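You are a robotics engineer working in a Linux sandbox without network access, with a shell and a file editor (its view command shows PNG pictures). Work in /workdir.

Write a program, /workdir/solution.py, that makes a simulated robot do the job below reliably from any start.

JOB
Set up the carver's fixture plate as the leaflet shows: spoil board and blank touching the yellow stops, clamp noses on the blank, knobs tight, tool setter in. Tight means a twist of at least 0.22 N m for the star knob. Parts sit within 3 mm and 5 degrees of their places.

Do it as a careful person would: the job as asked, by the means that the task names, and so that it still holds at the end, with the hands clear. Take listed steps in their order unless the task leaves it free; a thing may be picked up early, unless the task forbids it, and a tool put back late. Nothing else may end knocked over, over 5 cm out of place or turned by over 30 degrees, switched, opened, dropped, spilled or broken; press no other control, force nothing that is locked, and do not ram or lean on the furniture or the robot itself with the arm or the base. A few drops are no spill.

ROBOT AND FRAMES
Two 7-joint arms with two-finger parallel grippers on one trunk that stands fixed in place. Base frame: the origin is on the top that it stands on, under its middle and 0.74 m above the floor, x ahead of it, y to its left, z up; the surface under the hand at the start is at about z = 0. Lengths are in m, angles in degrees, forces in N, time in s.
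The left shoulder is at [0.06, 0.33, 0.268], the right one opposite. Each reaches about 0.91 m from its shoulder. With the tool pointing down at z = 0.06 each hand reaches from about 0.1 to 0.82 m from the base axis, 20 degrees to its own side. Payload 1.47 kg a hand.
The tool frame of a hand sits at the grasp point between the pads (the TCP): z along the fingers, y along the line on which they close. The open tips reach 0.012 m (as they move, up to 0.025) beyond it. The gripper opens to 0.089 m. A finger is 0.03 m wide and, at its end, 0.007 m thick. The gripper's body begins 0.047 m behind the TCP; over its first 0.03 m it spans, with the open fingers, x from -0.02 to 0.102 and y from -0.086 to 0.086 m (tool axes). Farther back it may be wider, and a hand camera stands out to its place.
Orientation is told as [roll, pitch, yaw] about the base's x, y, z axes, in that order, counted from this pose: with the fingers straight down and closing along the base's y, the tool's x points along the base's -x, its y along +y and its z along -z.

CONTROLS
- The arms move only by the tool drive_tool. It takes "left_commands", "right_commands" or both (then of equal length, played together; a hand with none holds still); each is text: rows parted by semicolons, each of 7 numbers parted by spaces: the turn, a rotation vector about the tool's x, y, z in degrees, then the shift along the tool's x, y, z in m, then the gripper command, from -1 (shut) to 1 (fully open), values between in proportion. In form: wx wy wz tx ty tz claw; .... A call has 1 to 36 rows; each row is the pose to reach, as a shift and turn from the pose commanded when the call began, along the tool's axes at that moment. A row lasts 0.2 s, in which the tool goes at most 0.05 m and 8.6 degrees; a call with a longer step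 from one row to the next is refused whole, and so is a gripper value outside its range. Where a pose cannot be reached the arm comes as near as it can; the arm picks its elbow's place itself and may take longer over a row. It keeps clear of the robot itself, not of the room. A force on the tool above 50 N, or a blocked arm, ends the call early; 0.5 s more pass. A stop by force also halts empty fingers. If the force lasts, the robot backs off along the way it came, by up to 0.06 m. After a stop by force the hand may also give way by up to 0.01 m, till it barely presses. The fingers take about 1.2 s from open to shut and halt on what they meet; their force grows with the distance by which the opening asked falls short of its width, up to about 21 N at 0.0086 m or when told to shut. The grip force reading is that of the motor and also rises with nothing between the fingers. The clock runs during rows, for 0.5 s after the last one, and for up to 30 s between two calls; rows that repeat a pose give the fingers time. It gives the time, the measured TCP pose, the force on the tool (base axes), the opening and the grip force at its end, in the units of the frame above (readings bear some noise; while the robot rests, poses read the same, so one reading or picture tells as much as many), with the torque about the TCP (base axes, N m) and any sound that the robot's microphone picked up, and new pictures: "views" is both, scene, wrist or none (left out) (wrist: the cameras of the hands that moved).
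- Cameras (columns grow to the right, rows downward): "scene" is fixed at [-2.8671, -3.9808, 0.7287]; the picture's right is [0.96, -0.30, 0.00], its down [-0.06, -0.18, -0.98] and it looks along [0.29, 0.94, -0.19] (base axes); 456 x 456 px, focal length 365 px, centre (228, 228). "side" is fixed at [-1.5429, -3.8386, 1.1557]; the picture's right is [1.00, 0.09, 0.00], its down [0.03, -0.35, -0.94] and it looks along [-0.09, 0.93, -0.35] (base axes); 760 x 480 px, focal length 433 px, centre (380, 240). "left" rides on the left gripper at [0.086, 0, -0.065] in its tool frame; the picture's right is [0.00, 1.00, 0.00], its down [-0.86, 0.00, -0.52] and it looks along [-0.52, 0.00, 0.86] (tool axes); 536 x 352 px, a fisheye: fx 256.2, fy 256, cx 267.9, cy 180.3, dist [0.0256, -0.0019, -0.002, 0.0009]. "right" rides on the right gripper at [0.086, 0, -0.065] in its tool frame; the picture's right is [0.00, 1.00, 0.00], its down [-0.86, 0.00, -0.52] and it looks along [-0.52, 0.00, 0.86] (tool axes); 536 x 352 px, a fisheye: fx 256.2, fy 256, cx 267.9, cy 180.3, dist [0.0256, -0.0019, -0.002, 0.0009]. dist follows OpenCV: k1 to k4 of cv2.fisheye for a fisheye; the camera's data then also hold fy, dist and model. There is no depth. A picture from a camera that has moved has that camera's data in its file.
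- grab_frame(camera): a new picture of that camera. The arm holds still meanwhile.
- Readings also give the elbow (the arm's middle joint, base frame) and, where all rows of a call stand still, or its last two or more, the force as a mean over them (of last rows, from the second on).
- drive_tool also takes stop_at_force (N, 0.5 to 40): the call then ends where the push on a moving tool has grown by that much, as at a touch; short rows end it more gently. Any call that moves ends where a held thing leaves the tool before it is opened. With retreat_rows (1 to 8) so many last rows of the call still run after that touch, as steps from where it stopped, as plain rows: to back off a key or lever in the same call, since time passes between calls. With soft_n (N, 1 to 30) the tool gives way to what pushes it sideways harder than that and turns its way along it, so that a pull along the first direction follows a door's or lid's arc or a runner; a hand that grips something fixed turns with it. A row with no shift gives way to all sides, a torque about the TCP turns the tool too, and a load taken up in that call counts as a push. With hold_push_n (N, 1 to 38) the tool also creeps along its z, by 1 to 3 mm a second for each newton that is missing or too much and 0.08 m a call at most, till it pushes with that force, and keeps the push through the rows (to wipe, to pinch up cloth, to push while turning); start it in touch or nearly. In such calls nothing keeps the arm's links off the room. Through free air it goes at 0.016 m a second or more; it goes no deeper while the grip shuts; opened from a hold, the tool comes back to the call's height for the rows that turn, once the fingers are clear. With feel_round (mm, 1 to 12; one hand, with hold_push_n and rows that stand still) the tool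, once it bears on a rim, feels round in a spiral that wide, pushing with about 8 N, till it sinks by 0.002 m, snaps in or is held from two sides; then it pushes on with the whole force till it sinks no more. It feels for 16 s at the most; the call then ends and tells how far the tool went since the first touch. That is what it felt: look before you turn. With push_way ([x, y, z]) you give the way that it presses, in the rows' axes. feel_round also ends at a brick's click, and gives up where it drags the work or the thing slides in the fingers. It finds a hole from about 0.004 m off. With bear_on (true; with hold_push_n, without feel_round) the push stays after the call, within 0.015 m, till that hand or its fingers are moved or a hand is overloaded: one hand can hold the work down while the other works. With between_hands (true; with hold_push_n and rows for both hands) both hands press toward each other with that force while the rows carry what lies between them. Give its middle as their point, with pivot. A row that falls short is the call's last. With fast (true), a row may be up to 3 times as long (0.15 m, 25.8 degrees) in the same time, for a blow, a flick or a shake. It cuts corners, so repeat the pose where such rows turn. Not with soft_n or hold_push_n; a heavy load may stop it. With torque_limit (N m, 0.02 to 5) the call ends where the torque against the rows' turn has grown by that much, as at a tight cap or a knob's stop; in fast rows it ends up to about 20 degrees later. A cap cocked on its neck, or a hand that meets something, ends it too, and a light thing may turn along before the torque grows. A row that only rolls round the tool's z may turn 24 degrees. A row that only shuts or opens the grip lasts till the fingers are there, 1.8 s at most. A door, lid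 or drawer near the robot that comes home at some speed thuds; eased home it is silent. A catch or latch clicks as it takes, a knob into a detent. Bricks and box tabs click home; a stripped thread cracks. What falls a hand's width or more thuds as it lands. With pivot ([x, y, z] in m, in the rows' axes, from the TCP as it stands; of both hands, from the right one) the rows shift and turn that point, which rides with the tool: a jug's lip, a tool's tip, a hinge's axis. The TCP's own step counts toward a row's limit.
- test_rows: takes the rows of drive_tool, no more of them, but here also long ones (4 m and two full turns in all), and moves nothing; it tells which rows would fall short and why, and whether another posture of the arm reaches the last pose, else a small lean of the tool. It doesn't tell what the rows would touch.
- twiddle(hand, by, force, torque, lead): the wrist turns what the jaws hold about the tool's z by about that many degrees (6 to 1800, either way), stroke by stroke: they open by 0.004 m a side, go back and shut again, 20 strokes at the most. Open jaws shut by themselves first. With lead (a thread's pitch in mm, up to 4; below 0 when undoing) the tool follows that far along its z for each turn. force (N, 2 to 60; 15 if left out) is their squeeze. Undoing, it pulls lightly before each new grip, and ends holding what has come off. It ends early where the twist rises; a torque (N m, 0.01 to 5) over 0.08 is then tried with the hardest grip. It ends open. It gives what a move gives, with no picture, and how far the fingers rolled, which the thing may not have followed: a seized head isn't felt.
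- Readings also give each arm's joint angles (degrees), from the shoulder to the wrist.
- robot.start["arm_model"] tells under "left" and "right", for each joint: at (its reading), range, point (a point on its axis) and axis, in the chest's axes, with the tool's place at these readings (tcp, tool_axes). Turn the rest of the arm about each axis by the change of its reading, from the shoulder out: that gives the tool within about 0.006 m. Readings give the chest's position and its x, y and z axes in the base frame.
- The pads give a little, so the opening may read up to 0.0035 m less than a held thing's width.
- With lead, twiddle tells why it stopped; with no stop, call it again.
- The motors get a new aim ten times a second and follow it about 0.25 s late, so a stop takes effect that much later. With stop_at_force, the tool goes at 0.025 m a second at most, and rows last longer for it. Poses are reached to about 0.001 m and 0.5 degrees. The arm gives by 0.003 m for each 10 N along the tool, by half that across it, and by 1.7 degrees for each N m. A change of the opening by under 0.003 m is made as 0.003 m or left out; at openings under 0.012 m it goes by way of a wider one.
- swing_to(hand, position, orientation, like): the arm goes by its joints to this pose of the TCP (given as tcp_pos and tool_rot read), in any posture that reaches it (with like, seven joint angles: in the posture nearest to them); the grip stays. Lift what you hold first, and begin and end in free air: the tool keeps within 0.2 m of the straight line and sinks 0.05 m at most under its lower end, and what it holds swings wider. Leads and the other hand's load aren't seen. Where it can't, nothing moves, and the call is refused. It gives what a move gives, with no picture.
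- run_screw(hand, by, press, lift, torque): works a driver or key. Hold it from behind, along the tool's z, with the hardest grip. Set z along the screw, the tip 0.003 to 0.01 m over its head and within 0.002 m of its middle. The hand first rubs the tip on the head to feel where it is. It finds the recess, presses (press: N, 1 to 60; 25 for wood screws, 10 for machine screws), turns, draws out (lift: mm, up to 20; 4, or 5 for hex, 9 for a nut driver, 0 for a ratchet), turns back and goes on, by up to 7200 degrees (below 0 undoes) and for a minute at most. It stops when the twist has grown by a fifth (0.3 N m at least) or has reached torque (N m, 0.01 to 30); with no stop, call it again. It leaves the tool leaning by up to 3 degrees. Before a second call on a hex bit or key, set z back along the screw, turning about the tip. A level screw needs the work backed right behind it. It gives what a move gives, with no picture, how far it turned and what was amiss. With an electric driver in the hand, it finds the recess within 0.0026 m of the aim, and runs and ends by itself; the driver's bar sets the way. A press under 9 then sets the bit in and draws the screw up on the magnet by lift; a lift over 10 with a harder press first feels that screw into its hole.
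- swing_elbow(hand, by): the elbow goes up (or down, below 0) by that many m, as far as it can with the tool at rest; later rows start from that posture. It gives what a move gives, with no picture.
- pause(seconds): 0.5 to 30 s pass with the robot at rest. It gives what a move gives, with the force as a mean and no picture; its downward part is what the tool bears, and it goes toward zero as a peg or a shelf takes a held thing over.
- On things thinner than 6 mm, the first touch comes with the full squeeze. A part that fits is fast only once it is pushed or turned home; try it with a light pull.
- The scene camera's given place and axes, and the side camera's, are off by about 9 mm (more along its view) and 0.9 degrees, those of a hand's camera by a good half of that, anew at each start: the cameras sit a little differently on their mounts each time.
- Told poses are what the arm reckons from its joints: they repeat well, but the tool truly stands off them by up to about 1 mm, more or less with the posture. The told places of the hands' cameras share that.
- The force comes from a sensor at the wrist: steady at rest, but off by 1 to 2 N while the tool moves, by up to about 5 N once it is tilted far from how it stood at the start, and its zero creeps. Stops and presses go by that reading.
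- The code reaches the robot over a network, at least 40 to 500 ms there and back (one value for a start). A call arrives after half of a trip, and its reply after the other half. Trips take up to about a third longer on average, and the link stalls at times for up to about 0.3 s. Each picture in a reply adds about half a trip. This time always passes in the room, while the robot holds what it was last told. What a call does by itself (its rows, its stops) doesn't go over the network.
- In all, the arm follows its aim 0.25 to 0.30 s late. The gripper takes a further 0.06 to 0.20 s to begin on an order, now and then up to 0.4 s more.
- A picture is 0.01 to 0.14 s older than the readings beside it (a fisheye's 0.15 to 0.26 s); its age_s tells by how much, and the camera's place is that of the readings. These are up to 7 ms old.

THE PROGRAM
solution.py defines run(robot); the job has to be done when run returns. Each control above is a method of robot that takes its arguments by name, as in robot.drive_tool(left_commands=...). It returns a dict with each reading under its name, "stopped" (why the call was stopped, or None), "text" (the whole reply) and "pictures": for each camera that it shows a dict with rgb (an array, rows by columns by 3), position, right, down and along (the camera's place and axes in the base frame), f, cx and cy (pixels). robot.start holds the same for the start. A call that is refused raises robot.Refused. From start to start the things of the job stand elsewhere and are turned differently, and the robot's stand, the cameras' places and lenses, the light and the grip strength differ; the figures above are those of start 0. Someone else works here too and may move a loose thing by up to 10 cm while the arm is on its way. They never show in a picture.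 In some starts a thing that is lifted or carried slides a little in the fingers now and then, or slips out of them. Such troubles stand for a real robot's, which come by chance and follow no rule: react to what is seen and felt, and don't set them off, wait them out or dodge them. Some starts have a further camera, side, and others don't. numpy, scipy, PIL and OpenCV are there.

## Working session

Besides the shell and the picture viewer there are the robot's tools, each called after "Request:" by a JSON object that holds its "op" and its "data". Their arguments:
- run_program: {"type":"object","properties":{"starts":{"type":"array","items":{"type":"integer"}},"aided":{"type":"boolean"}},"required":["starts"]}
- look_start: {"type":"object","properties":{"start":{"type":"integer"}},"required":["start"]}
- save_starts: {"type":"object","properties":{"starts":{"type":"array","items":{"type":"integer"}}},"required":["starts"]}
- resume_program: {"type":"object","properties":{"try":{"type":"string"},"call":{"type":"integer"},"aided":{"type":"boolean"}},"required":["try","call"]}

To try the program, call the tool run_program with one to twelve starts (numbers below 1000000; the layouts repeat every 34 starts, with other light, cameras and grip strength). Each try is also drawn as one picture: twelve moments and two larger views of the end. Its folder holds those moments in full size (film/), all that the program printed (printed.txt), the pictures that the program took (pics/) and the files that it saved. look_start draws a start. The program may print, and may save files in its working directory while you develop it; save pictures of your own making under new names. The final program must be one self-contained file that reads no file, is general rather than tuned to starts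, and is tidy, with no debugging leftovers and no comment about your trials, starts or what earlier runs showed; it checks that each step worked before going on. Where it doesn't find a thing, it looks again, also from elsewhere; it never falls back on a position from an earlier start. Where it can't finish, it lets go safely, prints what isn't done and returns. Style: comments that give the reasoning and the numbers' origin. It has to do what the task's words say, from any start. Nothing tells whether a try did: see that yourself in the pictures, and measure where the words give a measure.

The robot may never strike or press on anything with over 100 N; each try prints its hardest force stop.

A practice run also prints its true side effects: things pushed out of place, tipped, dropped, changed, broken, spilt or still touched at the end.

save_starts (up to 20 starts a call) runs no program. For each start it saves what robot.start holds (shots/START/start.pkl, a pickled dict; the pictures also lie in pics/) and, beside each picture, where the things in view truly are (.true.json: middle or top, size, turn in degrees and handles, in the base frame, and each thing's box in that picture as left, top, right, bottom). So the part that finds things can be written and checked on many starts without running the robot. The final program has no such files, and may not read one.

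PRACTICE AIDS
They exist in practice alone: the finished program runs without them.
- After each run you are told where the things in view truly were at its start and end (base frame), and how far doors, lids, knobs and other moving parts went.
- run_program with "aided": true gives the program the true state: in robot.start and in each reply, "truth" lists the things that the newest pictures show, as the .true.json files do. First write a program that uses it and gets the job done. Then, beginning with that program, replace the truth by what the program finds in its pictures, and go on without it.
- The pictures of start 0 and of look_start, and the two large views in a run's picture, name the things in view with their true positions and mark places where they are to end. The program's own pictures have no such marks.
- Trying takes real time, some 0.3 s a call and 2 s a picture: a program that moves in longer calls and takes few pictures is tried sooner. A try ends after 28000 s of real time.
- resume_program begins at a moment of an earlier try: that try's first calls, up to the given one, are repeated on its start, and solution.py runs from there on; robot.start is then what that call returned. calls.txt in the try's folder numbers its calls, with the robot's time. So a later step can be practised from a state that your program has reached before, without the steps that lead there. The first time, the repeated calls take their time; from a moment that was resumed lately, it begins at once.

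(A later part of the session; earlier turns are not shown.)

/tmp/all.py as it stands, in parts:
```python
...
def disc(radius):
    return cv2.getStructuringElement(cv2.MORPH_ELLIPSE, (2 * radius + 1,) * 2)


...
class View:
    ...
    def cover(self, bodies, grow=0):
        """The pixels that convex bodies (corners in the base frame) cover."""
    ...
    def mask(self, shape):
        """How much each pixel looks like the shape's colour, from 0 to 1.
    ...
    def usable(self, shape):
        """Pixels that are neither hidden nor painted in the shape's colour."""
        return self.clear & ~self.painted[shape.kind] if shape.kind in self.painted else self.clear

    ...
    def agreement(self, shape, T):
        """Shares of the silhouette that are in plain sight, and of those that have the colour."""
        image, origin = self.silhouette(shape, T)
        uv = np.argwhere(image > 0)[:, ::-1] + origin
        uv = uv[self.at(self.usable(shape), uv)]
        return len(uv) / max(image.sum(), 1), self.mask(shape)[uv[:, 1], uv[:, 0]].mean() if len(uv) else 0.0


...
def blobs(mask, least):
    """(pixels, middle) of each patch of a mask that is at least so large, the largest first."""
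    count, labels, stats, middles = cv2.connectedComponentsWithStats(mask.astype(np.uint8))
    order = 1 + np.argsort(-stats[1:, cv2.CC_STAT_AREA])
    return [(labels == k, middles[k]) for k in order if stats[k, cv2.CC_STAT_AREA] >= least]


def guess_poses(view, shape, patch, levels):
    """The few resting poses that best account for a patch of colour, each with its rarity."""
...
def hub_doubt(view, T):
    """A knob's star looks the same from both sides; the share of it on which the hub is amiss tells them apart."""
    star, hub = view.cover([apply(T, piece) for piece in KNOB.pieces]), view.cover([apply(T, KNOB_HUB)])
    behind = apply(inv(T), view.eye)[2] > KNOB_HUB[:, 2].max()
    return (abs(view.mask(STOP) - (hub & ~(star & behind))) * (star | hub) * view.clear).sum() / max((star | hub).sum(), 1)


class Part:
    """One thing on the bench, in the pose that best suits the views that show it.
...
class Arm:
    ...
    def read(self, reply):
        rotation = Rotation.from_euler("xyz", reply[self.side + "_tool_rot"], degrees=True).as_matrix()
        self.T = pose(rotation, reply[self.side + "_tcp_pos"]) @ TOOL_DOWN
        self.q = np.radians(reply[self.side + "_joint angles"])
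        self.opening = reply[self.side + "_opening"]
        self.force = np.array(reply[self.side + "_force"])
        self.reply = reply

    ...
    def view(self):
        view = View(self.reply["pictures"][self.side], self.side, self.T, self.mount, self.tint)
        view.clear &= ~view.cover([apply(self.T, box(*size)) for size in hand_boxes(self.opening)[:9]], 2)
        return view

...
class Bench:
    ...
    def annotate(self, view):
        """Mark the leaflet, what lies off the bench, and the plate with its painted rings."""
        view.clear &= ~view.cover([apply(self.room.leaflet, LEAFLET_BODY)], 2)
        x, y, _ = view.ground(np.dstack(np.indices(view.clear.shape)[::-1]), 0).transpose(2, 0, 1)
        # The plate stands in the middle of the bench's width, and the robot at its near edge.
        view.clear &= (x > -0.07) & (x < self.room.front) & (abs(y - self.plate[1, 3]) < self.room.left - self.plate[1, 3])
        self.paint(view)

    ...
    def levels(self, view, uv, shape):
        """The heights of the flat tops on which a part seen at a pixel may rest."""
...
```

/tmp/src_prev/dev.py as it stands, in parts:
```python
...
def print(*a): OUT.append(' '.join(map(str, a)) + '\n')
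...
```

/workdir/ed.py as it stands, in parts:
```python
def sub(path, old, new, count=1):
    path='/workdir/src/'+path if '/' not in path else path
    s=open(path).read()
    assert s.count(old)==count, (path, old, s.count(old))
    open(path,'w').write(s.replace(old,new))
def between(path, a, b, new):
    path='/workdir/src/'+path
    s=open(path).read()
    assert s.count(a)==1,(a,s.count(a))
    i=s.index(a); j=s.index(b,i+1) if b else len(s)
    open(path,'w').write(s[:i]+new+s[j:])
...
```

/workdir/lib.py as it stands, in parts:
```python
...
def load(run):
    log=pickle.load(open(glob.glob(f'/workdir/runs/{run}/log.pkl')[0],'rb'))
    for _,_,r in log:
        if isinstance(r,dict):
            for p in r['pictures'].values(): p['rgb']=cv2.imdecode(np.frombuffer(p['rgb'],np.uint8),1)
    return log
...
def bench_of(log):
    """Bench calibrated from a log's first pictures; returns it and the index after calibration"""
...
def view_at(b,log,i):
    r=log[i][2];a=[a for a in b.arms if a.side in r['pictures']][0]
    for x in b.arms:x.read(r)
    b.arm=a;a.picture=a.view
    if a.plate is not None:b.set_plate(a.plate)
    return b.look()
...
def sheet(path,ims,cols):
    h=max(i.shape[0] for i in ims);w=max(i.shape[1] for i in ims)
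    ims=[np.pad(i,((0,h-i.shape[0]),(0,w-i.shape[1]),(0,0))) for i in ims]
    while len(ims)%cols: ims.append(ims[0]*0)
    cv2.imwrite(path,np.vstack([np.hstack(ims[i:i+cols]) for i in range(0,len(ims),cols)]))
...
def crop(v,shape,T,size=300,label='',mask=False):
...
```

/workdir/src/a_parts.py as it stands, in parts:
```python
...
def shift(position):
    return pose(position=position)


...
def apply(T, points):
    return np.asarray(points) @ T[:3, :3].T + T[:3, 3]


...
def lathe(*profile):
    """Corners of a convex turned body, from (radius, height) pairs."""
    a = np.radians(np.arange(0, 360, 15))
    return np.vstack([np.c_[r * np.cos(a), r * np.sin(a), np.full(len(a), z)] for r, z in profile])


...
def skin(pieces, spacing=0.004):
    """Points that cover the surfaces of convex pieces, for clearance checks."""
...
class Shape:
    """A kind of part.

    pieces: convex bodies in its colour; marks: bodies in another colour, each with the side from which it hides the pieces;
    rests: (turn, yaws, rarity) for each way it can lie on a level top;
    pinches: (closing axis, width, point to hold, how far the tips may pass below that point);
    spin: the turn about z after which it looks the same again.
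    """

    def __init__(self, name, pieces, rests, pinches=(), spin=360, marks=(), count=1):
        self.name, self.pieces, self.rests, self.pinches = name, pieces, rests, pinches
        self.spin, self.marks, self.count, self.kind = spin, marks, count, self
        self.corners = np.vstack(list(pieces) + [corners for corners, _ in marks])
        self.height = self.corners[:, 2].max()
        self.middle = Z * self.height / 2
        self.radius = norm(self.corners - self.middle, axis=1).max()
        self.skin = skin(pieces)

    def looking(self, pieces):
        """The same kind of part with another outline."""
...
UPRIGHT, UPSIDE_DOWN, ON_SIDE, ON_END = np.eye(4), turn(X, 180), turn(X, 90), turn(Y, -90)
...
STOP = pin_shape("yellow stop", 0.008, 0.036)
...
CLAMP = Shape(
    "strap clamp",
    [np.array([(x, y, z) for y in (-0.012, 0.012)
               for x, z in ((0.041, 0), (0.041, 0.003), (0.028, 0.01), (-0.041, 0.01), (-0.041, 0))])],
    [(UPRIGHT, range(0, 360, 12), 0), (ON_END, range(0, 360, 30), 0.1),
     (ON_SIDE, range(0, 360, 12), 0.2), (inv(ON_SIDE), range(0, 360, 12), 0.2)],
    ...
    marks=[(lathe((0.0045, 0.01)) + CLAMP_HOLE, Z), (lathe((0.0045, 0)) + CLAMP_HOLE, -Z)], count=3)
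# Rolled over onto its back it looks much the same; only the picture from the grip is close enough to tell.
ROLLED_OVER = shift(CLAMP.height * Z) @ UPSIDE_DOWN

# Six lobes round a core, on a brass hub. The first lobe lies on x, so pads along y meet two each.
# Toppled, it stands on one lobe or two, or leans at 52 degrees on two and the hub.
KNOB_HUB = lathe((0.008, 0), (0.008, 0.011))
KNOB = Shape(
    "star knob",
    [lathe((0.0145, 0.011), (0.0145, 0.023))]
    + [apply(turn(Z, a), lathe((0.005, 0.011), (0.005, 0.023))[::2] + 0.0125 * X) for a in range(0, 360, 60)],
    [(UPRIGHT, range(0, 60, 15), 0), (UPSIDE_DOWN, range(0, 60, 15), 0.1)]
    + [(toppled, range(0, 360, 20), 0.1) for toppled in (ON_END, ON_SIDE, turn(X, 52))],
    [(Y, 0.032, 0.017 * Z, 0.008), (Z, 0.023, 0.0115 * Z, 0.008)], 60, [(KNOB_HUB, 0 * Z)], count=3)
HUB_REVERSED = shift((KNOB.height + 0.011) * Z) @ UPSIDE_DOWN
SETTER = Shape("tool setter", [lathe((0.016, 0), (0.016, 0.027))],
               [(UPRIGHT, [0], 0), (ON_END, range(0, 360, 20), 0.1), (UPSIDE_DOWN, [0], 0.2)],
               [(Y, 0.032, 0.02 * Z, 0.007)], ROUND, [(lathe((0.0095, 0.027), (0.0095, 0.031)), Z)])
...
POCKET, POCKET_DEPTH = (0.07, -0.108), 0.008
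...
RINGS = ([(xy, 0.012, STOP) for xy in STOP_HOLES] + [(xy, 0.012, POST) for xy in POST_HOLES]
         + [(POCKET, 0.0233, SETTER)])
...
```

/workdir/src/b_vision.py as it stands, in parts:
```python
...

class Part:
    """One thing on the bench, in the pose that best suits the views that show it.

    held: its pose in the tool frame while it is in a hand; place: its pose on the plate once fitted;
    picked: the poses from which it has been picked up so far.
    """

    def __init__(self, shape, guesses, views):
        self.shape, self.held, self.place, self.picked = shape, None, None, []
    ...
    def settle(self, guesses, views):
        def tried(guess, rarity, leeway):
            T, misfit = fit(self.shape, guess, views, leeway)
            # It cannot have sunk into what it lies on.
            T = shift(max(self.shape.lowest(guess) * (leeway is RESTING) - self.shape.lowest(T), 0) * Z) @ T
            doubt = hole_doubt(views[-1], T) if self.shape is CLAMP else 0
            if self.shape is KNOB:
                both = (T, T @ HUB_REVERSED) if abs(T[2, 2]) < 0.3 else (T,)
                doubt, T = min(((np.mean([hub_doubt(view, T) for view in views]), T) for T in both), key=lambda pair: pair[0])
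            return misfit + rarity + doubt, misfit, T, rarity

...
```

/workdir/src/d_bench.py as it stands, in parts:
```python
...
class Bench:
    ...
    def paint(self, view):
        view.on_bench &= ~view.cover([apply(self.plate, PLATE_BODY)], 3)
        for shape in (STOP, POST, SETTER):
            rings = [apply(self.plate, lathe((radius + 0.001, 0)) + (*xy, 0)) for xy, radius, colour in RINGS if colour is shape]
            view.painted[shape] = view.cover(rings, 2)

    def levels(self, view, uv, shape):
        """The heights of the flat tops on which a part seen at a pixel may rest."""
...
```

```bash
cd /workdir && cat t66.py; cat t62.py; cat lib.py; grep -n -i "setter" runs/027_start16/dev.txt | tail -30; tail -15 runs/027_start16/dev.txt
```

```text
# toppled parts in logged pictures: sighting vs truth. python3 t66.py name run...
from lib import *
import lib;lib.dev=lambda *a:None
for run in sys.argv[2:]:
    log=load(run);b,pics=bench_of(log);shape=[s for s in SHAPES if sys.argv[1] in s.name][0];last=None
    for i in pics:
        r=log[i][2];side=next(iter(r['pictures']));p=r['pictures'][side]
        if r[side+'_tcp_pos'][2]<.07:continue
        ts=[t for t in r.get('truth',[]) if sys.argv[1] in t['name'] and t.get('tilt',0)>10 and t['centre'][2]<.045 and norm(np.subtract(t['centre'],p['position']))<.27]
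        if not ts:continue
        v=view_at(b,log,i);b.annotate(v)
        for t in ts:
            if not v.at(v.clear,v.project(np.array(t['centre']))):continue
            c=[x for x in b.sightings(v,(shape,),[]) if norm(x.middle-t['centre'])<.03]
            if not c:print(run,i,'MISSED',t['tilt'],t['centre']);continue
            x=c[0];one=f'{norm(x.middle-t["centre"])*1000:.1f} lean {x.lean:.0f}/{t["tilt"]} m{x.misfit:.2f}'
            if last is not None and norm(last.middle-x.middle)<.02:last.take_in(x)
            else:last=x
            x=last;bad=norm(x.middle-t["centre"])>.004 or abs(x.lean-t['tilt'])>10
            print(run[9:],i,one,'| joint',f'{norm(x.middle-t["centre"])*1000:.1f} lean {x.lean:.0f} m{x.misfit:.2f} n{len(x.views)}',x.certain,'BAD'*int(bad))
# last close picture of each named part that is tilted: python3 t62.py name run...
from lib import *
ims=[]
for run in sys.argv[2:]:
    log=load(run);got=[]
    for i,(n,kw,r) in enumerate(log):
        if isinstance(r,dict) and r['pictures']:
            p=next(iter(r['pictures'].values()))
            for t in r.get('truth',[]):
                if sys.argv[1] in t['name'] and t.get('tilt',0)>10 and t['centre'][2]<.05 and norm(np.subtract(t['centre'],p['position']))<.26:
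                    got.append((i,t,p,next(iter(r['pictures']))))
    seen={}
    for i,t,p,s in got: seen.setdefault((tuple(np.round(t['centre'],2)),round(t['tilt']/10)),[]).append((i,t,p,s))
    for k,L in seen.items():
        print(run,[x[0] for x in L][:6],L[0][1])
        for i,t,p,s in L[:2]:
            v=View(p,s,pose(np.c_[p['right'],p['down'],p['along']],p['position']),np.eye(4),(0,0))
            c=v.project(np.array(t['centre']));sc=2.2
            im=cv2.warpAffine(np.ascontiguousarray(p['rgb'][...,::-1]),np.array([[-sc,0,100+sc*c[0]],[0,-sc,100+sc*c[1]]]),(200,200),flags=cv2.INTER_CUBIC)
            cv2.putText(im,f"{run[9:]}:{i} t{t['tilt']}",(2,14),0,.5,(0,0,255),1);ims.append(im)
sheet('v/p.png',ims,7)
import glob,pickle,time,sys,os
SRC=os.environ.get('SRC','/workdir/src')
exec(compile('\n'.join(open(f).read() for f in sorted(glob.glob(SRC+'/[a-z]_*.py'))),'/tmp/all.py','exec'))
open('/tmp/all.py','w').write('\n'.join(open(f).read() for f in sorted(glob.glob(SRC+'/[a-z]_*.py'))))
np.set_printoptions(precision=4,suppress=True,linewidth=170)
def load(run):
    log=pickle.load(open(glob.glob(f'/workdir/runs/{run}/log.pkl')[0],'rb'))
    for _,_,r in log:
        if isinstance(r,dict):
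            for p in r['pictures'].values(): p['rgb']=cv2.imdecode(np.frombuffer(p['rgb'],np.uint8),1)
    return log
class Fake:
    """kinematic stand-in: moves as told, no pictures"""
    class Refused(Exception):pass
    def __init__(s,start): s.start=start
NAMES={'yellow stop':STOP,'red heel post':POST,'blue strap clamp':CLAMP,'spoil board':SPOIL,'thick carving blank':BLANK,'green tool setter':SETTER,'star knob':KNOB,'drilled post block':BLOCK}
def bench_of(log):
    """Bench calibrated from a log's first pictures; returns it and the index after calibration"""
    b=Bench(Fake(log[0][2]));b.overviews=[a.view() for a in b.arms];b.plate=find_plate(b.overviews)
    pics=[(i,next(iter(r['pictures']))) for i,(n,kw,r) in enumerate(log) if i and isinstance(r,dict) and r['pictures']]
    while b.plate is None:
        b.overviews.append(view_at(b,log,pics.pop(0)[0]));b.plate=find_plate(b.overviews[-1:])
    b.measure_room();b.rms=[]
    for k in range(2):
        vs=[view_at(b,log,pics.pop(0)[0]) for _ in range(4)];a=b.arm
        a.mount,a.plate,e=calibrate(vs,b.plate);b.set_plate(a.plate);b.rms.append(e)
        for v in b.overviews+vs:
            if v.side==a.side:v.set_mount(a.mount)
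        b.overviews+=vs
    b.measure_room()
    return b,[i for i,_ in pics]
def view_at(b,log,i):
    r=log[i][2];a=[a for a in b.arms if a.side in r['pictures']][0]
    for x in b.arms:x.read(r)
    b.arm=a;a.picture=a.view
    if a.plate is not None:b.set_plate(a.plate)
    return b.look()
def truth_of(log,upto=None):
    T={}
    for _,_,r in log[:upto]:
        if isinstance(r,dict):
            for t in r.get('truth',[]):T[t['name'],tuple(t['centre'])]=t
    return list(T.values())
def draw(v,parts,sc=2,dim=True):
    im=v.rgb[...,::-1].copy()
    if dim: im[~v.clear]=im[~v.clear]//2
    im=cv2.resize(im,None,fx=sc,fy=sc,interpolation=cv2.INTER_CUBIC)
    for p in parts:
        _,uv,_=v.outline(p.shape,p.T)
        for u in uv[::2]:cv2.circle(im,tuple(np.round((u+.5)*sc-.5).astype(int)),0,(255,0,255),-1)
    return np.ascontiguousarray(im[::-1,::-1])
def sheet(path,ims,cols):
    h=max(i.shape[0] for i in ims);w=max(i.shape[1] for i in ims)
    ims=[np.pad(i,((0,h-i.shape[0]),(0,w-i.shape[1]),(0,0))) for i in ims]
    while len(ims)%cols: ims.append(ims[0]*0)
    cv2.imwrite(path,np.vstack([np.hstack(ims[i:i+cols]) for i in range(0,len(ims),cols)]))
def compare(p,T):
    c=[t for t in T if NAMES.get(t['name']) is p.shape]
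    if not c:return f'{p.shape.name:14s} {p.middle} no truth'
    t=min(c,key=lambda t:norm(p.middle-t['centre']))
    per={CLAMP:360,KNOB:60,SPOIL:180,BLANK:180,BLOCK:180}.get(p.shape)
    dy=((np.degrees(np.arctan2(p.T[1,0],p.T[0,0]))-t['yaw']-90*(p.shape is CLAMP)+per/2)%per-per/2) if per else 0
    return f"{p.shape.name:14s} {p.middle[:2].round(3)} err {np.round((p.middle-t['centre'])*1000,1)} dyaw {dy:.1f} lean {p.lean:.0f}/{t['tilt']} misfit {p.misfit:.2f} range {p.range:.2f} n{len(p.views)}"
def crop(v,shape,T,size=300,label='',mask=False):
    c=v.project(apply(T,shape.middle));r=max(np.abs(v.project(apply(T,shape.corners))-c).max()*1.25,14);sc=size/2/r
    M=np.array([[-sc,0,size/2+sc*c[0]],[0,-sc,size/2+sc*c[1]]])
    src=v.rgb[...,::-1] if not mask else cv2.cvtColor((v.mask(shape)*255).astype(np.uint8),cv2.COLOR_GRAY2BGR)
    im=cv2.warpAffine(np.ascontiguousarray(src),M,(size,size),flags=cv2.INTER_CUBIC)
    if not mask: im=np.clip(im*(200/max(np.percentile(im,90),60)),0,255).astype(np.uint8)
    _,uv,n=v.outline(shape,T)
    if len(uv):
        o,f=v.edges(shape,uv,n,3)
        for u in uv:cv2.circle(im,tuple(np.round(M@[*u,1]).astype(int)),1,(255,0,255),-1)
        for u in (uv+n*o[:,None])[f]:cv2.circle(im,tuple(np.round(M@[*u,1]).astype(int)),1,(0,255,0),-1)
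    cv2.putText(im,label,(2,12),0,.42,(0,0,0),3);cv2.putText(im,label,(2,12),0,.42,(255,255,255),1)
    return im
def dev(*a):print(*a)
def true_bench(s):
    import cam
    d=cam.start(s);b=Bench(Fake(d));T=cam.truth(s)
    b.overviews=[a.view() for a in b.arms];b.plate=find_plate(b.overviews)
    if b.plate is None:b.plate=shift([.3326,{9:.098,19:.1}[s],.018])
    b.plate=shift([.3326 if b.plate[0,3]>.31 else .28,round(b.plate[1,3]*20)/20,.018])
    b.measure_room();b.room.left=b.plate[1,3]+.6
    for t in T:
        if t['name']=='leaflet':b.room.leaflet=shift([*t['centre'][:2],0])@turn(Z,t['yaw']+90)@shift([-.0965,0,0])
    if not any(t['name']=='drilled post block' for t in T):T.append(dict(name='drilled post block',centre=[b.plate[0,3]+.12,b.plate[1,3]+.273,.01],yaw=90,tilt=0))
    for t in T:
        sh=NAMES.get(t['name'])
        if sh is None:continue
        p=Part.__new__(Part);p.shape=sh;p.held=p.place=None;p.misfit=0;p.views=[];p.picked=[]
        p.T=sh.resting(turn(Z,t['yaw']+90*(sh is CLAMP))@turn(Y,t['tilt']),t['centre'],0);b.parts.append(p)
    for a in b.arms:a.q=REST
    return b
def saved_bench(run):
    """Bench as surveyed in a run"""
    log=pickle.load(open(f'/workdir/runs/{run}/log.pkl','rb'));st=log[0][2]
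    for p in st['pictures'].values(): p['rgb']=cv2.imdecode(np.frombuffer(p['rgb'],np.uint8),1)
    d=pickle.load(open(f'/workdir/runs/{run}/bench.pkl','rb'));b=Bench(Fake(st));b.plate=d['plate'];vars(b.room).update(d['room'])
    for nm,T,m in d['parts']:
        p=Part.__new__(Part);p.shape=[s for s in SHAPES if s.name==nm][0];p.held=p.place=None;p.misfit=m;p.views=[];p.picked=[];p.T=T;b.parts.append(p)
    for a in b.arms:a.q=REST
    return b
def TRUE(p):return ''
251:[824] grip tool setter left tilt 15 open 0.0312 at [ 0.188 -0.338  0.016] fit [-0.282  0.06   0.015] 0.2812 0.89528227 0.9133676 q [70, 54, 8, 68, 10, 58, 86]
252:tool setter: it did not come up with the hand.
253:[838] grip tool setter left tilt 0 open 0.0319 at [ 0.194 -0.254  0.016] fit [-2.39 -0.09 -0.05] 0.1152 0.8830751 0.97815347 q [73, 38, 5, 96, -4, 46, 48]
256:TEST DROP tool setter
257:tool setter: test drop.
258:[857] grip tool setter right tilt 30 open 0.0319 at [ 0.18  -0.437  0.016] fit [-0.89  0.03 -0.02] 0.0644 0.89604884 0.9454515 q [-46, -12, 15, 166, -6, 55, -11]
262:[877] grip tool setter right tilt 60 open 0.0315 at [ 0.306 -0.543  0.016] fit [-0.266  0.16   0.064] 0.1329 0.90913785 0.94041365 q [7, 63, -55, 97, 25, 105, 145]
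266:[897] grip tool setter right tilt 0 open 0.0315 at [ 0.359 -0.461  0.016] fit [-2.03  0.06 -0.04] 0.1322 0.87096775 0.96793455 q [-22, -3, -2, 158, 0, 25, -86]
267:tool setter: it did not come up with the hand.
268:[910] grip tool setter right tilt 0 open 0.0315 at [ 0.356 -0.459  0.016] fit [-1.93  0.06 -0.07] 0.1141 0.8738204 0.980637 q [-52, -4, 30, 159, 5, 25, -108]
275:[922]    check tool setter misfit 0.77 off 5.5 turned 0.0
276:[924]    check tool setter misfit 0.79 off 6.0 turned 0.0
277:The tool setter is not in its place.
278:[939] grip tool setter right tilt 0 open 0.0315 at [ 0.402 -0.215  0.025] fit [ 0. -0.  0.] 1.0 0.0 0.0 q [18, 0, 1, 151, 1, 28, 48]
281:TEST DROP tool setter
282:tool setter: test drop.
283:tool setter: none is to be seen.
285:tool setter: none is to be seen.
286:tool setter: none is to be seen.
288:tool setter: none is to be seen.
289:tool setter: none is to be seen.
291:tool setter: none is to be seen.
292:tool setter: none is to be seen.
293:Giving up: the tool setter could not be put in its place.
294:Not done: tool setter.
TEST DROP tool setter
tool setter: test drop.
tool setter: none is to be seen.
[1030] swing off by 30.5 deg
tool setter: none is to be seen.
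tool setter: none is to be seen.
[1135] swing off by 30.6 deg
tool setter: none is to be seen.
tool setter: none is to be seen.
[1241] swing off by 28.2 deg
tool setter: none is to be seen.
tool setter: none is to be seen.
Giving up: the tool setter could not be put in its place.
Not done: tool setter.
calls 1321 cpu 246
```

```bash
cd /workdir && tail -40 runs/027_start9/dev.txt | cut -c1-220; ls runs | tail -30
```

```text
[47] surveyed; missing {}
[57] grip yellow stop left tilt 0 open 0.0161 at [0.552 0.371 0.018] fit [ 0.9  -0.08  0.05] 0.1121 0.8083832 0.6353031 q [1, 21, -6, 123, 3, 36, 86]
[59]    picked TRUE err [ -0.6   0.3 -15.9] lean 0/0
[61] !!! heard thud
TEST DROP yellow stop
yellow stop: test drop.
[74] grip yellow stop left tilt 0 open 0.0161 at [0.281 0.478 0.018] fit [ 0.22  -0.073  0.009] 0.2899 0.81156826 0.72391903 q [-33, -16, 0, 170, 0, 26, 100]
[76]    picked TRUE err [ -0.7   0.2 -15. ] lean 0/0
[78] in hand [-0.93  0.1   0.91] -0.95 0.0812 0.0774 
[78] plate [-0.552  0.014  0.074]
[81] insert [0. 0. 0.] [ 0.04   0.25  -0.073] [0.3 0.1 0.2]
[85]    check yellow stop misfit 0.24 off 0.6 turned 0.0
[97] grip yellow stop right tilt 0 open 0.0161 at [0.096 0.122 0.018] fit [1.17 0.23 0.11] 0.1603 0.83092874 0.6378753 q [80, 15, 5, 132, -2, 33, 26]
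[99]    picked TRUE err [  0.8   0.1 -15. ] lean 0/0
[101] in hand [-1.03  0.11  1.58] -0.2778 0.1758 0.1166 
[101] plate [ 0.567 -0.661  0.026]
[104] insert [0. 0. 0.] [0.353 0.385 0.426] [-0.1  1.2  0.7]
[108]    check yellow stop misfit 0.27 off 0.5 turned 0.0
[108]    check yellow stop misfit 0.28 off 0.7 turned 0.0
yellow stop: no hand can get at it.
yellow stop: no hand can get at it.
yellow stop: no hand can get at it.
yellow stop: no hand can get at it.
yellow stop: no hand can get at it.
yellow stop: no hand can get at it.
yellow stop: no hand can get at it.
yellow stop: no hand can get at it.
yellow stop: no hand can get at it.
yellow stop: no hand can get at it.
yellow stop: no hand can get at it.
yellow stop: no hand can get at it.
yellow stop: no hand can get at it.
yellow stop: no hand can get at it.
Giving up: the yellow stop could not be put in its place.
Not done: yellow stop, spoil board, blank, red heel post, red heel post, red heel post, strap clamp, strap clamp, strap clamp, star knob, star knob, star knob, tool setter.
calls 223 cpu 126
023_start23
023_start25
023_start26
024_start0
024_start24
024_start28
024_start29
024_start30
024_start31
024_start32
024_start33
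025_start1
025_start3
025_start33
025_start4
025_start5
025_start6
026_start1
026_start3
026_start33
026_start4
026_start5
026_start6
027_start13
027_start16
027_start3
027_start5
027_start7
027_start8
027_start9
```

```bash
cd /workdir && export OMP_NUM_THREADS=1 && cat > t71.py <<'E'
from lib import *
log=load(sys.argv[1]);last=None
for i,(n,kw,r) in enumerate(log):
    if isinstance(r,dict) and r.get('truth'):
        c=[(tuple(np.round(t['centre'],3)),t.get('tilt'),round(t.get('yaw',0))) for t in r['truth'] if sys.argv[2] in t['name']]
        if c and c!=last: print(i,[(tuple(map(float,a)),b,y) for a,b,y in c]);last=c
E
python3 t71.py 027_start9 "yellow stop" | cut -c1-200 | tail -12; python3 -c "
import pickle;d=pickle.load(open('runs/027_start9/bench.pkl','rb'));print(d['room'],d['plate'][:3,3]);[print(p[0],p[1][:3,3].round(3)) for p in d['parts']]"; python3 t62.py setter 027_start16 026_start4 026_start5 027_start5 025_start4 025_start5 025_start6 026_start6 | cut -c1-230
```

```text
117 [((0.333, 0.196, 0.023), 0, -163), ((0.369, 0.148, 0.023), 0, -95), ((0.604, 0.325, 0.008), 90, 18)]
127 [((0.333, 0.196, 0.023), 0, -163), ((0.369, 0.148, 0.023), 0, -95)]
131 [((0.333, 0.196, 0.023), 0, -163), ((0.369, 0.148, 0.023), 0, -95), ((0.604, 0.325, 0.008), 90, 18)]
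141 [((0.333, 0.196, 0.023), 0, -163), ((0.369, 0.148, 0.023), 0, -95)]
162 [((0.333, 0.196, 0.023), 0, -163), ((0.369, 0.148, 0.023), 0, -95), ((0.604, 0.325, 0.008), 90, 18)]
171 [((0.333, 0.196, 0.023), 0, -163), ((0.369, 0.148, 0.023), 0, -95)]
174 [((0.333, 0.196, 0.023), 0, -163), ((0.369, 0.148, 0.023), 0, -95), ((0.604, 0.325, 0.008), 90, 18)]
183 [((0.333, 0.196, 0.023), 0, -163), ((0.369, 0.148, 0.023), 0, -95)]
187 [((0.333, 0.196, 0.023), 0, -163), ((0.369, 0.148, 0.023), 0, -95), ((0.604, 0.325, 0.008), 90, 18)]
193 [((0.333, 0.196, 0.023), 0, -163), ((0.369, 0.148, 0.023), 0, -95)]
197 [((0.333, 0.196, 0.023), 0, -163), ((0.369, 0.148, 0.023), 0, -95), ((0.604, 0.325, 0.008), 90, 18)]
206 [((0.333, 0.196, 0.023), 0, -163), ((0.369, 0.148, 0.023), 0, -95)]
{'left': np.float64(0.6931084261173511), 'front': np.float64(0.7425909669119873), 'leaflet': array([[ 9.99999635e-01, -8.54242953e-04,  0.00000000e+00,
         5.24616507e-01],
       [ 8.54242953e-04,  9.99999635e-01,  0.00000000e+00,
         1.00596816e-01],
       [ 0.00000000e+00,  0.00000000e+00,  1.00000000e+00,
         0.00000000e+00],
       [ 0.00000000e+00,  0.00000000e+00,  0.00000000e+00,
         1.00000000e+00]])} [0.33259097 0.09810843 0.018     ]
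yellow stop [0.551 0.37  0.   ]
post block [0.453 0.373 0.   ]
blank [0.354 0.384 0.   ]
yellow stop [0.281 0.478 0.   ]
red heel post [0.365 0.524 0.   ]
red heel post [0.2   0.298 0.   ]
red heel post [0.114 0.261 0.   ]
spoil board [0.272 0.352 0.   ]
star knob [ 0.365 -0.127  0.   ]
star knob [ 0.225 -0.108  0.   ]
tool setter [ 0.443 -0.086  0.   ]
strap clamp [0.474 0.058 0.001]
strap clamp [ 0.426 -0.241  0.   ]
strap clamp [ 0.123 -0.076  0.   ]
star knob [ 0.164 -0.197  0.   ]
yellow stop [0.097 0.121 0.   ]
027_start16 [828, 832, 838] {'name': 'green tool setter', 'centre': [0.194, -0.256, 0.016], 'size': [0.032, 0.032, 0.031], 'yaw': 102.0, 'tilt': 180, 'foot_top_z': [0.0, 0.031]}
027_start16 [846, 851, 857] {'name': 'green tool setter', 'centre': [0.18, -0.437, 0.016], 'size': [0.032, 0.032, 0.031], 'yaw': 74.0, 'tilt': 90, 'foot_top_z': [-0.004, 0.037]}
027_start16 [867, 870, 877] {'name': 'green tool setter', 'centre': [0.302, -0.541, 0.016], 'size': [0.032, 0.032, 0.031], 'yaw': 60.0, 'tilt': 90, 'foot_top_z': [-0.003, 0.036]}
027_start16 [897, 901, 904, 910] {'name': 'green tool setter', 'centre': [0.36, -0.461, 0.016], 'size': [0.032, 0.032, 0.031], 'yaw': 164.0, 'tilt': 180, 'foot_top_z': [0.0, 0.031]}
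027_start16 [922, 924, 927, 929, 931, 933] {'name': 'green tool setter', 'centre': [0.403, -0.209, 0.026], 'size': [0.032, 0.032, 0.031], 'yaw': -151.0, 'tilt': 180, 'foot_top_z': [0.01, 0.041]}
027_start16 [947, 963, 969, 985, 1018, 1047] {'name': 'green tool setter', 'centre': [0.405, -0.207, 0.028], 'size': [0.032, 0.032, 0.031], 'yaw': 147.0, 'tilt': 112, 'foot_top_z': [0.002, 0.055]}
027_start5 [753, 756, 762] {'name': 'green tool setter', 'centre': [0.429, -0.072, 0.016], 'size': [0.032, 0.032, 0.031], 'yaw': 142.0, 'tilt': 90, 'foot_top_z': [-0.007, 0.039]}
025_start5 [538, 541, 547] {'name': 'green tool setter', 'centre': [0.455, 0.032, 0.016], 'size': [0.032, 0.032, 0.031], 'yaw': -127.0, 'tilt': 180, 'foot_top_z': [0.0, 0.031]}
```

View /workdir/v/p.png

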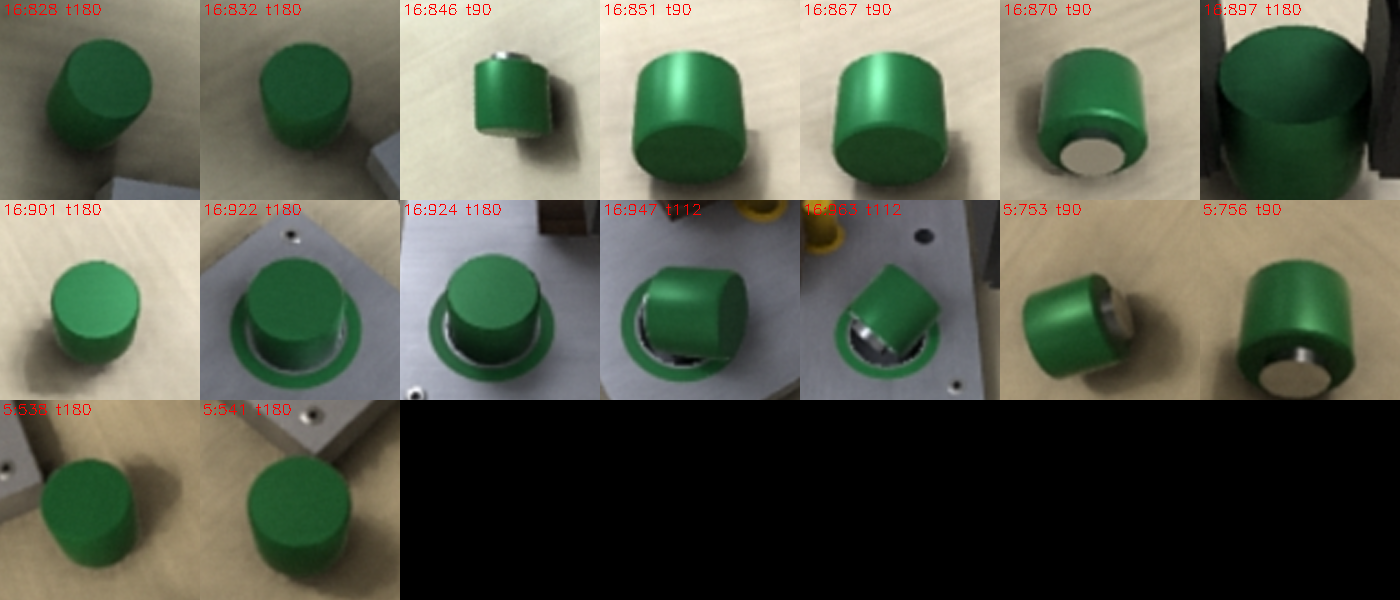

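```bash
cd /workdir && cat t65.py; cat t63.py; grep -n "ROLLED_OVER\|HUB_REVERSED\|hub_doubt" src/*.py t*.py | cut -c1-120
```

```text
# planner on the dropped poses met in drop tests
from t63 import *
def case(run,shape,k,poses):
    b=saved_bench(run);j=Job.__new__(Job);j.bench=b;j.part=None;b.inspect=lambda p:None;j.drag=lambda p,w,m:setattr(p,'T',shift(m)@p.T)
    n=[i for i,st in enumerate(STEPS) if st.shape is shape][k]
    for sh,place in STEPS[:n]:
        p=b.loose(sh)[0];p.place=place;p.T=b.plate@place
    for p,(turned,xy) in zip(b.loose(shape),poses):p.T=shape.resting(turned,xy,0);j.part=p
    return b,j,STEPS[n]
CASES={'s3':('026_start3',STOP,2,[(turn(Z,30)@ON_END,(0.52,0.48))]),
 's3b':('026_start3',STOP,2,[(turn(Z,210)@ON_END,(0.52,0.48))]),
 's3c':('026_start3',STOP,2,[(turn(Z,120)@ON_END,(0.52,0.48))]),
 's3d':('026_start3',STOP,2,[(turn(Z,300)@ON_END,(0.52,0.48))]),
 'c1':('026_start1',CLAMP,2,[(turn(Z,78)@UPSIDE_DOWN,(0.118,-0.003))]),
 'k33a':('026_start33',KNOB,2,[(UPSIDE_DOWN,(0.137,-0.309))]),
 'k33b':('026_start33',KNOB,2,[(turn(Z,-32)@UPSIDE_DOWN,(0.47,-0.012))]),
 'k1':('025_start1',KNOB,2,[(ON_SIDE,(0.15,-0.294))]),
 'k5':('026_start5',KNOB,2,[(turn(Z,-147)@ON_SIDE,(0.004,-0.262))]),
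 's4':('025_start4',STOP,2,[(turn(Z,0)@ON_END,(0.522,-0.01))]),
}
if __name__=='__main__':
  for name in sys.argv[1:] or CASES:
    b,j,step=case(*CASES[name]);out=[];t0=time.time()
    ok=solve(b,j,step,out)
    print('ok ' if ok else 'BAD',name,' '.join(out),f'{time.time()-t0:.0f}s',flush=True)
from lib import *
Part.certain=True
import lib;lib.dev=lambda *a:None
def setup(s,shape,k=0):
    b=true_bench(s);j=Job.__new__(Job);j.bench=b;j.part=None;b.inspect=lambda p:None;j.drag=lambda p,w,m:setattr(p,'T',shift(m)@p.T)
    n=[i for i,st in enumerate(STEPS) if st.shape is shape][k]
    for sh,place in STEPS[:n]:
        if b.loose(sh):p=b.loose(sh)[0];p.place=place;p.T=b.plate@place
    return b,j,STEPS[n]
def solve(b,j,step,out):
    for k in range(8):
        try:p,way,g,direct=j.choose(step)
        except Trouble as e:
            p=j.part
            if 'dragged' in str(e):out.append(f'DRAG');continue
            out.append(f'!!{p.middle.round(3)}l{p.lean:.0f}');return False
        b.arm=way.arm;tilt=angle(way.tool[:3,2],-Z);j.part=p
        out.append(f"{p.shape.name.split()[-1][:3]}{way.arm.side[0].upper()}{'' if tilt<2 else round(tilt)}{'' if direct else '>'}{'' if way.cost<2 else f'({way.cost:.1f})'}")
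        if direct:return True
        R=b.relief(p);w=next(w for t in attitudes(p.shape,p.T) if (w:=plan_delivery(way.arm,p.shape,g,lay_bys(b,p,t),R)))
        p.picked.append(p.T);p.T=w.tool@g.held;f=p.shape.lowest(p.T);p.T=shift(-f*Z)@p.T;out[-1]+=f'f{f*1000:.0f}'*int(f>.001)+(f'{p.middle[:2].round(2)}l{p.lean:.0f},{p.T[2,:3].round(1)}' if os.environ.get('V') else '')
    return False
if __name__=='__main__':
  rests={STOP:[ON_END,ON_END,UPSIDE_DOWN],POST:[ON_END,ON_END,UPSIDE_DOWN],CLAMP:[UPSIDE_DOWN,UPSIDE_DOWN,ON_SIDE],KNOB:[UPSIDE_DOWN,turn(X,52),ON_SIDE,ON_END],SETTER:[ON_END,UPSIDE_DOWN]}
  for seed in (range(int(sys.argv[1]),int(sys.argv[2])) if len(sys.argv)==3 else map(int,sys.argv[1:])):
    rng=np.random.default_rng(seed);s=int(rng.integers(34));shape=list(rests)[seed%5]
    b,j,step=setup(s,shape,shape.count-1)
    if not b.loose(shape):continue
    p=b.loose(shape)[0];home=p.middle;R=b.relief(p)
    for q in b.loose(shape)[1:]:b.parts.remove(q)
    rest=rests[shape][rng.integers(len(rests[shape]))]
    for _ in range(200):
        xy=(home+(b.plate[:3,3]-home)*rng.uniform(0,1)**3)[:2]+rng.normal(0,.04,2)
        T=shape.resting(turn(Z,rng.uniform(0,360))@rest,xy,0);pts=apply(T,shape.skin)
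        h=R.height[R.cells(pts)]/2000
        if np.ptp(h)<.001 and b.room.gap(pts).min()>0 and ball_gap(pts,b.uprights).min()>0 and pts[:,0].min()>-.03:break
    p.T=shift(h.max()*Z)@T;j.part=p
    out=[];t0=time.time();d=f'{seed} s{s} {shape.name} l{p.lean:.0f} {p.middle.round(3)}'
    ok=solve(b,j,step,out)
    print('ok ' if ok else 'BAD',d,' '.join(out),f'{time.time()-t0:.0f}s',flush=True)
src/a_parts.py:181:ROLLED_OVER = shift(CLAMP.height * Z) @ UPSIDE_DOWN
src/a_parts.py:193:HUB_REVERSED = shift((KNOB.height + 0.011) * Z) @ UPSIDE_DOWN
src/b_vision.py:338:def hub_doubt(view, T):
src/b_vision.py:363:                both = (T, T @ HUB_REVERSED) if abs(T[2, 2]) < 0.3 else (T,)
src/b_vision.py:364:                doubt, T = min(((np.mean([hub_doubt(view, T) for view in views]), T) for T in both),
src/b_vision.py:381:        guesses = [(T @ ROLLED_OVER if self.shape is CLAMP and T[:3, 2] @ self.T[:3, 2] < -0.5 else 
src/f_job.py:86:            dev("   way up", misfit, self.in_hand(view, expected @ ROLLED_OVER, GRIPPED)[1] - misfit, pa
src/f_job.py:87:        if part.shape is CLAMP and self.in_hand(view, expected @ ROLLED_OVER, GRIPPED)[1] < misfit - CLE
src/f_job.py:88:            part.T = part.T @ ROLLED_OVER
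t67.py:14:            print(run,i,[(round(angle(T[:3,2],Z)),round(fit(KNOB,T,[v])[1],2),round(float(hub_doubt(v,T)),2)) 
```

```bash
cd /workdir && export OMP_NUM_THREADS=1 && cat ed.py && cp -r src /tmp/src_028 && cat > e5.py <<'E'
from ed import *
sub(A,'''    spin: the turn about z after which it looks the same again.
''','''    spin: the turn about z after which it looks the same again;
    reversed: the turn that stands the pieces on their heads in the same place, which only the marks give away.
''')
sub(A,'''        self.skin = skin(pieces)
''','''        self.skin = skin(pieces)
        self.reversed = shift((pieces[0][:, 2].min() + pieces[0][:, 2].max()) * Z) @ UPSIDE_DOWN
''')
sub(A,'''# Rolled over onto its back it looks much the same; only the picture from the grip is close enough to tell.
ROLLED_OVER = shift(CLAMP.height * Z) @ UPSIDE_DOWN
''','')
sub(A,'''HUB_REVERSED = shift((KNOB.height + 0.011) * Z) @ UPSIDE_DOWN
''','')
sub(A,'''KNOB_HUB = lathe((0.008, 0), (0.008, 0.011))
''','')
sub(A,'''60, [(KNOB_HUB, 0 * Z)], count=3)''','''60,
    [(lathe((0.008, 0), (0.008, 0.011)), 0 * Z)], count=3)''')
sub(A,'(UPSIDE_DOWN, [0], 0.2)],','(UPSIDE_DOWN, [0], 0.1)],')
between(B,'def hub_doubt','class Part:','''def end_doubt(view, shape, T):
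    """A knob's star and the setter's body look the same from both ends.

    The share of the part on which the hub or the button is amiss tells them apart.
    """
    mark = shape.marks[0][0]
    body, end = view.cover([apply(T, piece) for piece in shape.pieces]), view.cover([apply(T, mark)])
    hidden = (apply(inv(T), view.eye) - mark.mean(0))[2] * (mark.mean(0) - shape.middle)[2] < 0
    shown = view.mask(STOP) if shape is KNOB else 1 - view.mask(SETTER)
    return (abs(shown - (end & ~(body & hidden))) * (body | end) * view.clear).sum() / max((body | end).sum(), 1)


''')
sub(B,'''            if self.shape is KNOB:
                both = (T, T @ HUB_REVERSED) if abs(T[2, 2]) < 0.3 else (T,)
                doubt, T = min(((np.mean([hub_doubt(view, T) for view in views]), T) for T in both), key=lambda pair: pair[0])
''','''            if self.shape in (KNOB, SETTER):
                both = (T, T @ self.shape.reversed) if abs(T[2, 2]) < 0.3 else (T,)
                doubt, T = min(((np.mean([end_doubt(view, self.shape, T) for view in views]), T) for T in both),
                               key=lambda pair: pair[0])
''')
sub(B,'T @ ROLLED_OVER if','T @ CLAMP.reversed if')
s=open(F).read().replace('ROLLED_OVER','CLAMP.reversed');open(F,'w').write(s)
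sub(F,'''        if part.shape is CLAMP and self.in_hand''','''        # Rolled over onto its back a clamp looks much the same; only this picture is close enough to tell.
        if part.shape is CLAMP and self.in_hand''')
sub(D,'''            rings = [apply(self.plate, lathe((radius + 0.001, 0)) + (*xy, 0)) for xy, radius, colour in RINGS if colour is shape]
            view.painted[shape] = view.cover(rings, 2)
''','''            rings = [apply(self.plate, lathe((radius + 0.001, 0)) + (*xy, 0)) for xy, radius, colour in RINGS if colour is shape]
            view.painted[shape] = view.cover(rings, 2)
        view.painted[SETTER] &= ~view.cover([apply(self.plate, lathe((0.015, 0)) + (*POCKET, 0))])
''')
E
python3 e5.py && sed -n 1,5p src/a_parts.py >/dev/null; python3 t66.py setter 027_start16 027_start5 025_start5 2>&1 | tail -40
```

```text
def sub(path, old, new, count=1):
    path='/workdir/src/'+path if '/' not in path else path
    s=open(path).read()
    assert s.count(old)==count, (path, old, s.count(old))
    open(path,'w').write(s.replace(old,new))
def between(path, a, b, new):
    path='/workdir/src/'+path
    s=open(path).read()
    assert s.count(a)==1,(a,s.count(a))
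    i=s.index(a); j=s.index(b,i+1) if b else len(s)
    open(path,'w').write(s[:i]+new+s[j:])
A,B,C,D,E,F='a_parts.py','b_vision.py','c_motion.py','d_bench.py','e_plans.py','f_job.py'
16 828 2.2 lean 180/180 m0.08 | joint 2.2 lean 180 m0.08 n1 False 
16 832 1.8 lean 180/180 m0.07 | joint 1.8 lean 180 m0.08 n2 False 
16 846 4.0 lean 90/90 m0.24 | joint 4.0 lean 90 m0.24 n1 False BAD
16 851 0.4 lean 90/90 m0.14 | joint 0.2 lean 90 m0.19 n2 True 
16 867 0.2 lean 90/90 m0.17 | joint 0.2 lean 90 m0.17 n1 False 
16 870 0.4 lean 90/90 m0.31 | joint 0.3 lean 90 m0.23 n2 True 
16 901 1.0 lean 180/180 m0.11 | joint 1.0 lean 180 m0.11 n1 False 
16 904 1.1 lean 180/180 m0.10 | joint 1.1 lean 180 m0.10 n2 False 
027_start16 922 MISSED 180 [0.403, -0.209, 0.026]
027_start16 924 MISSED 180 [0.403, -0.209, 0.026]
027_start16 927 MISSED 180 [0.403, -0.209, 0.026]
027_start16 929 MISSED 180 [0.403, -0.209, 0.026]
027_start16 931 MISSED 180 [0.403, -0.209, 0.026]
027_start16 933 MISSED 180 [0.403, -0.209, 0.026]
027_start16 947 MISSED 112 [0.405, -0.207, 0.028]
027_start16 963 MISSED 112 [0.405, -0.207, 0.028]
027_start16 969 MISSED 112 [0.405, -0.207, 0.028]
027_start16 1018 MISSED 112 [0.405, -0.207, 0.028]
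027_start16 1047 MISSED 112 [0.405, -0.207, 0.028]
027_start16 1071 MISSED 112 [0.405, -0.207, 0.028]
027_start16 1077 MISSED 112 [0.405, -0.207, 0.028]
027_start16 1123 MISSED 112 [0.405, -0.207, 0.028]
027_start16 1151 MISSED 112 [0.405, -0.207, 0.028]
027_start16 1175 MISSED 112 [0.405, -0.207, 0.028]
027_start16 1181 MISSED 112 [0.405, -0.207, 0.028]
027_start16 1228 MISSED 112 [0.405, -0.207, 0.028]
027_start16 1257 MISSED 112 [0.405, -0.207, 0.028]
027_start16 1282 MISSED 112 [0.405, -0.207, 0.028]
027_start16 1288 MISSED 112 [0.405, -0.207, 0.028]
5 753 0.9 lean 90/90 m0.24 | joint 0.9 lean 90 m0.24 n1 False 
5 756 0.9 lean 90/90 m0.24 | joint 0.9 lean 90 m0.25 n2 True 
5 538 1.0 lean 180/180 m0.10 | joint 1.0 lean 180 m0.10 n1 False 
5 541 1.2 lean 180/180 m0.13 | joint 1.1 lean 180 m0.11 n2 False Traceback (most recent call last):
  File "/workdir/e5.py", line 42, in <module>
    s=open(F).read().replace('ROLLED_OVER','CLAMP.reversed');open(F,'w').write(s)
      ~~~~^^^
FileNotFoundError: [Errno 2] No such file or directory: 'f_job.py'
```

```bash
cd /workdir && export OMP_NUM_THREADS=1 && python3 - <<'E'
s=open('e5.py').read()
s="from ed import *\n"+s[s.index("s=open(F)"):].replace("open(F","open('src/'+F")
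exec(s)
E
python3 t66.py setter 027_start16 2>&1 | tail -22 | cut -c1-110
```

```text
16 904 1.1 lean 180/180 m0.10 | joint 1.1 lean 180 m0.10 n2 False 
027_start16 922 MISSED 180 [0.403, -0.209, 0.026]
027_start16 924 MISSED 180 [0.403, -0.209, 0.026]
027_start16 927 MISSED 180 [0.403, -0.209, 0.026]
027_start16 929 MISSED 180 [0.403, -0.209, 0.026]
027_start16 931 MISSED 180 [0.403, -0.209, 0.026]
027_start16 933 MISSED 180 [0.403, -0.209, 0.026]
027_start16 947 MISSED 112 [0.405, -0.207, 0.028]
027_start16 963 MISSED 112 [0.405, -0.207, 0.028]
027_start16 969 MISSED 112 [0.405, -0.207, 0.028]
027_start16 1018 MISSED 112 [0.405, -0.207, 0.028]
027_start16 1047 MISSED 112 [0.405, -0.207, 0.028]
027_start16 1071 MISSED 112 [0.405, -0.207, 0.028]
027_start16 1077 MISSED 112 [0.405, -0.207, 0.028]
027_start16 1123 MISSED 112 [0.405, -0.207, 0.028]
027_start16 1151 MISSED 112 [0.405, -0.207, 0.028]
027_start16 1175 MISSED 112 [0.405, -0.207, 0.028]
027_start16 1181 MISSED 112 [0.405, -0.207, 0.028]
027_start16 1228 MISSED 112 [0.405, -0.207, 0.028]
16 1257 6.5 lean 90/112 m0.31 | joint 6.5 lean 90 m0.31 n1 False BAD
027_start16 1282 MISSED 112 [0.405, -0.207, 0.028]
027_start16 1288 MISSED 112 [0.405, -0.207, 0.028]
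```

```bash
cd /workdir && export OMP_NUM_THREADS=1 && cat > t72.py <<'E'
from lib import *
log=load('027_start16');b,pics=bench_of(log);ims=[]
for i in (922,924,927,929,947,963,969,1018,1047,1071,1077,1123):
    v=view_at(b,log,i);b.annotate(v)
    t=[t for t in log[i][2]['truth'] if 'setter' in t['name']][0]
    left=(v.mask(SETTER)>.5)&v.usable(SETTER)
    left=cv2.morphologyEx(left.astype(np.uint8),cv2.MORPH_OPEN,disc(1))>0
    for patch,mid in blobs(left,25)[:2]:
        g=guess_poses(v,SETTER,patch,b.levels(v,mid,SETTER))
        if not g:continue
        p=Part(SETTER,g,[v]);print(i,patch.sum(),f'{norm(p.middle-t["centre"])*1000:.1f} lean {p.lean:.0f}/{t["tilt"]} m{p.misfit:.2f}',np.round(v.agreement(SETTER,p.T),2))
        ims.append(crop(v,SETTER,p.T,200,str(i)))
sheet('v/p.png',ims,7)
E
python3 t72.py
```

```text
922 1133 8.4 lean 0/180 m0.01 [0.51 0.99]
924 983 10.1 lean 180/180 m0.04 [0.54 0.97]
924 148 9.2 lean 90/180 m0.75 [0.66 0.91]
927 1122 9.8 lean 180/180 m0.09 [0.54 0.99]
927 131 8.0 lean 90/180 m0.76 [0.61 0.93]
929 999 9.9 lean 180/180 m0.04 [0.54 0.96]
929 111 8.3 lean 90/180 m0.73 [0.66 0.89]
947 958 7.5 lean 90/112 m0.63 [0.58 0.97]
947 61 7.3 lean 90/112 m0.61 [0.61 0.97]
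963 461 10.4 lean 90/112 m0.31 [0.54 0.94]
963 176 10.1 lean 90/112 m0.31 [0.55 0.94]
969 774 10.2 lean 90/112 m1.00 [0.48 0.95]
1018 685 13.3 lean 90/112 m0.65 [0.54 0.97]
1018 43 10.4 lean 90/112 m0.67 [0.52 0.94]
1047 841 6.2 lean 90/112 m0.89 [0.62 1.  ]
1071 678 10.2 lean 180/112 m0.62 [0.47 0.94]
1077 753 8.3 lean 0/112 m0.22 [0.44 0.85]
1123 681 8.2 lean 90/112 m0.60 [0.56 0.98]
1123 41 10.5 lean 90/112 m0.68 [0.52 0.95]
```

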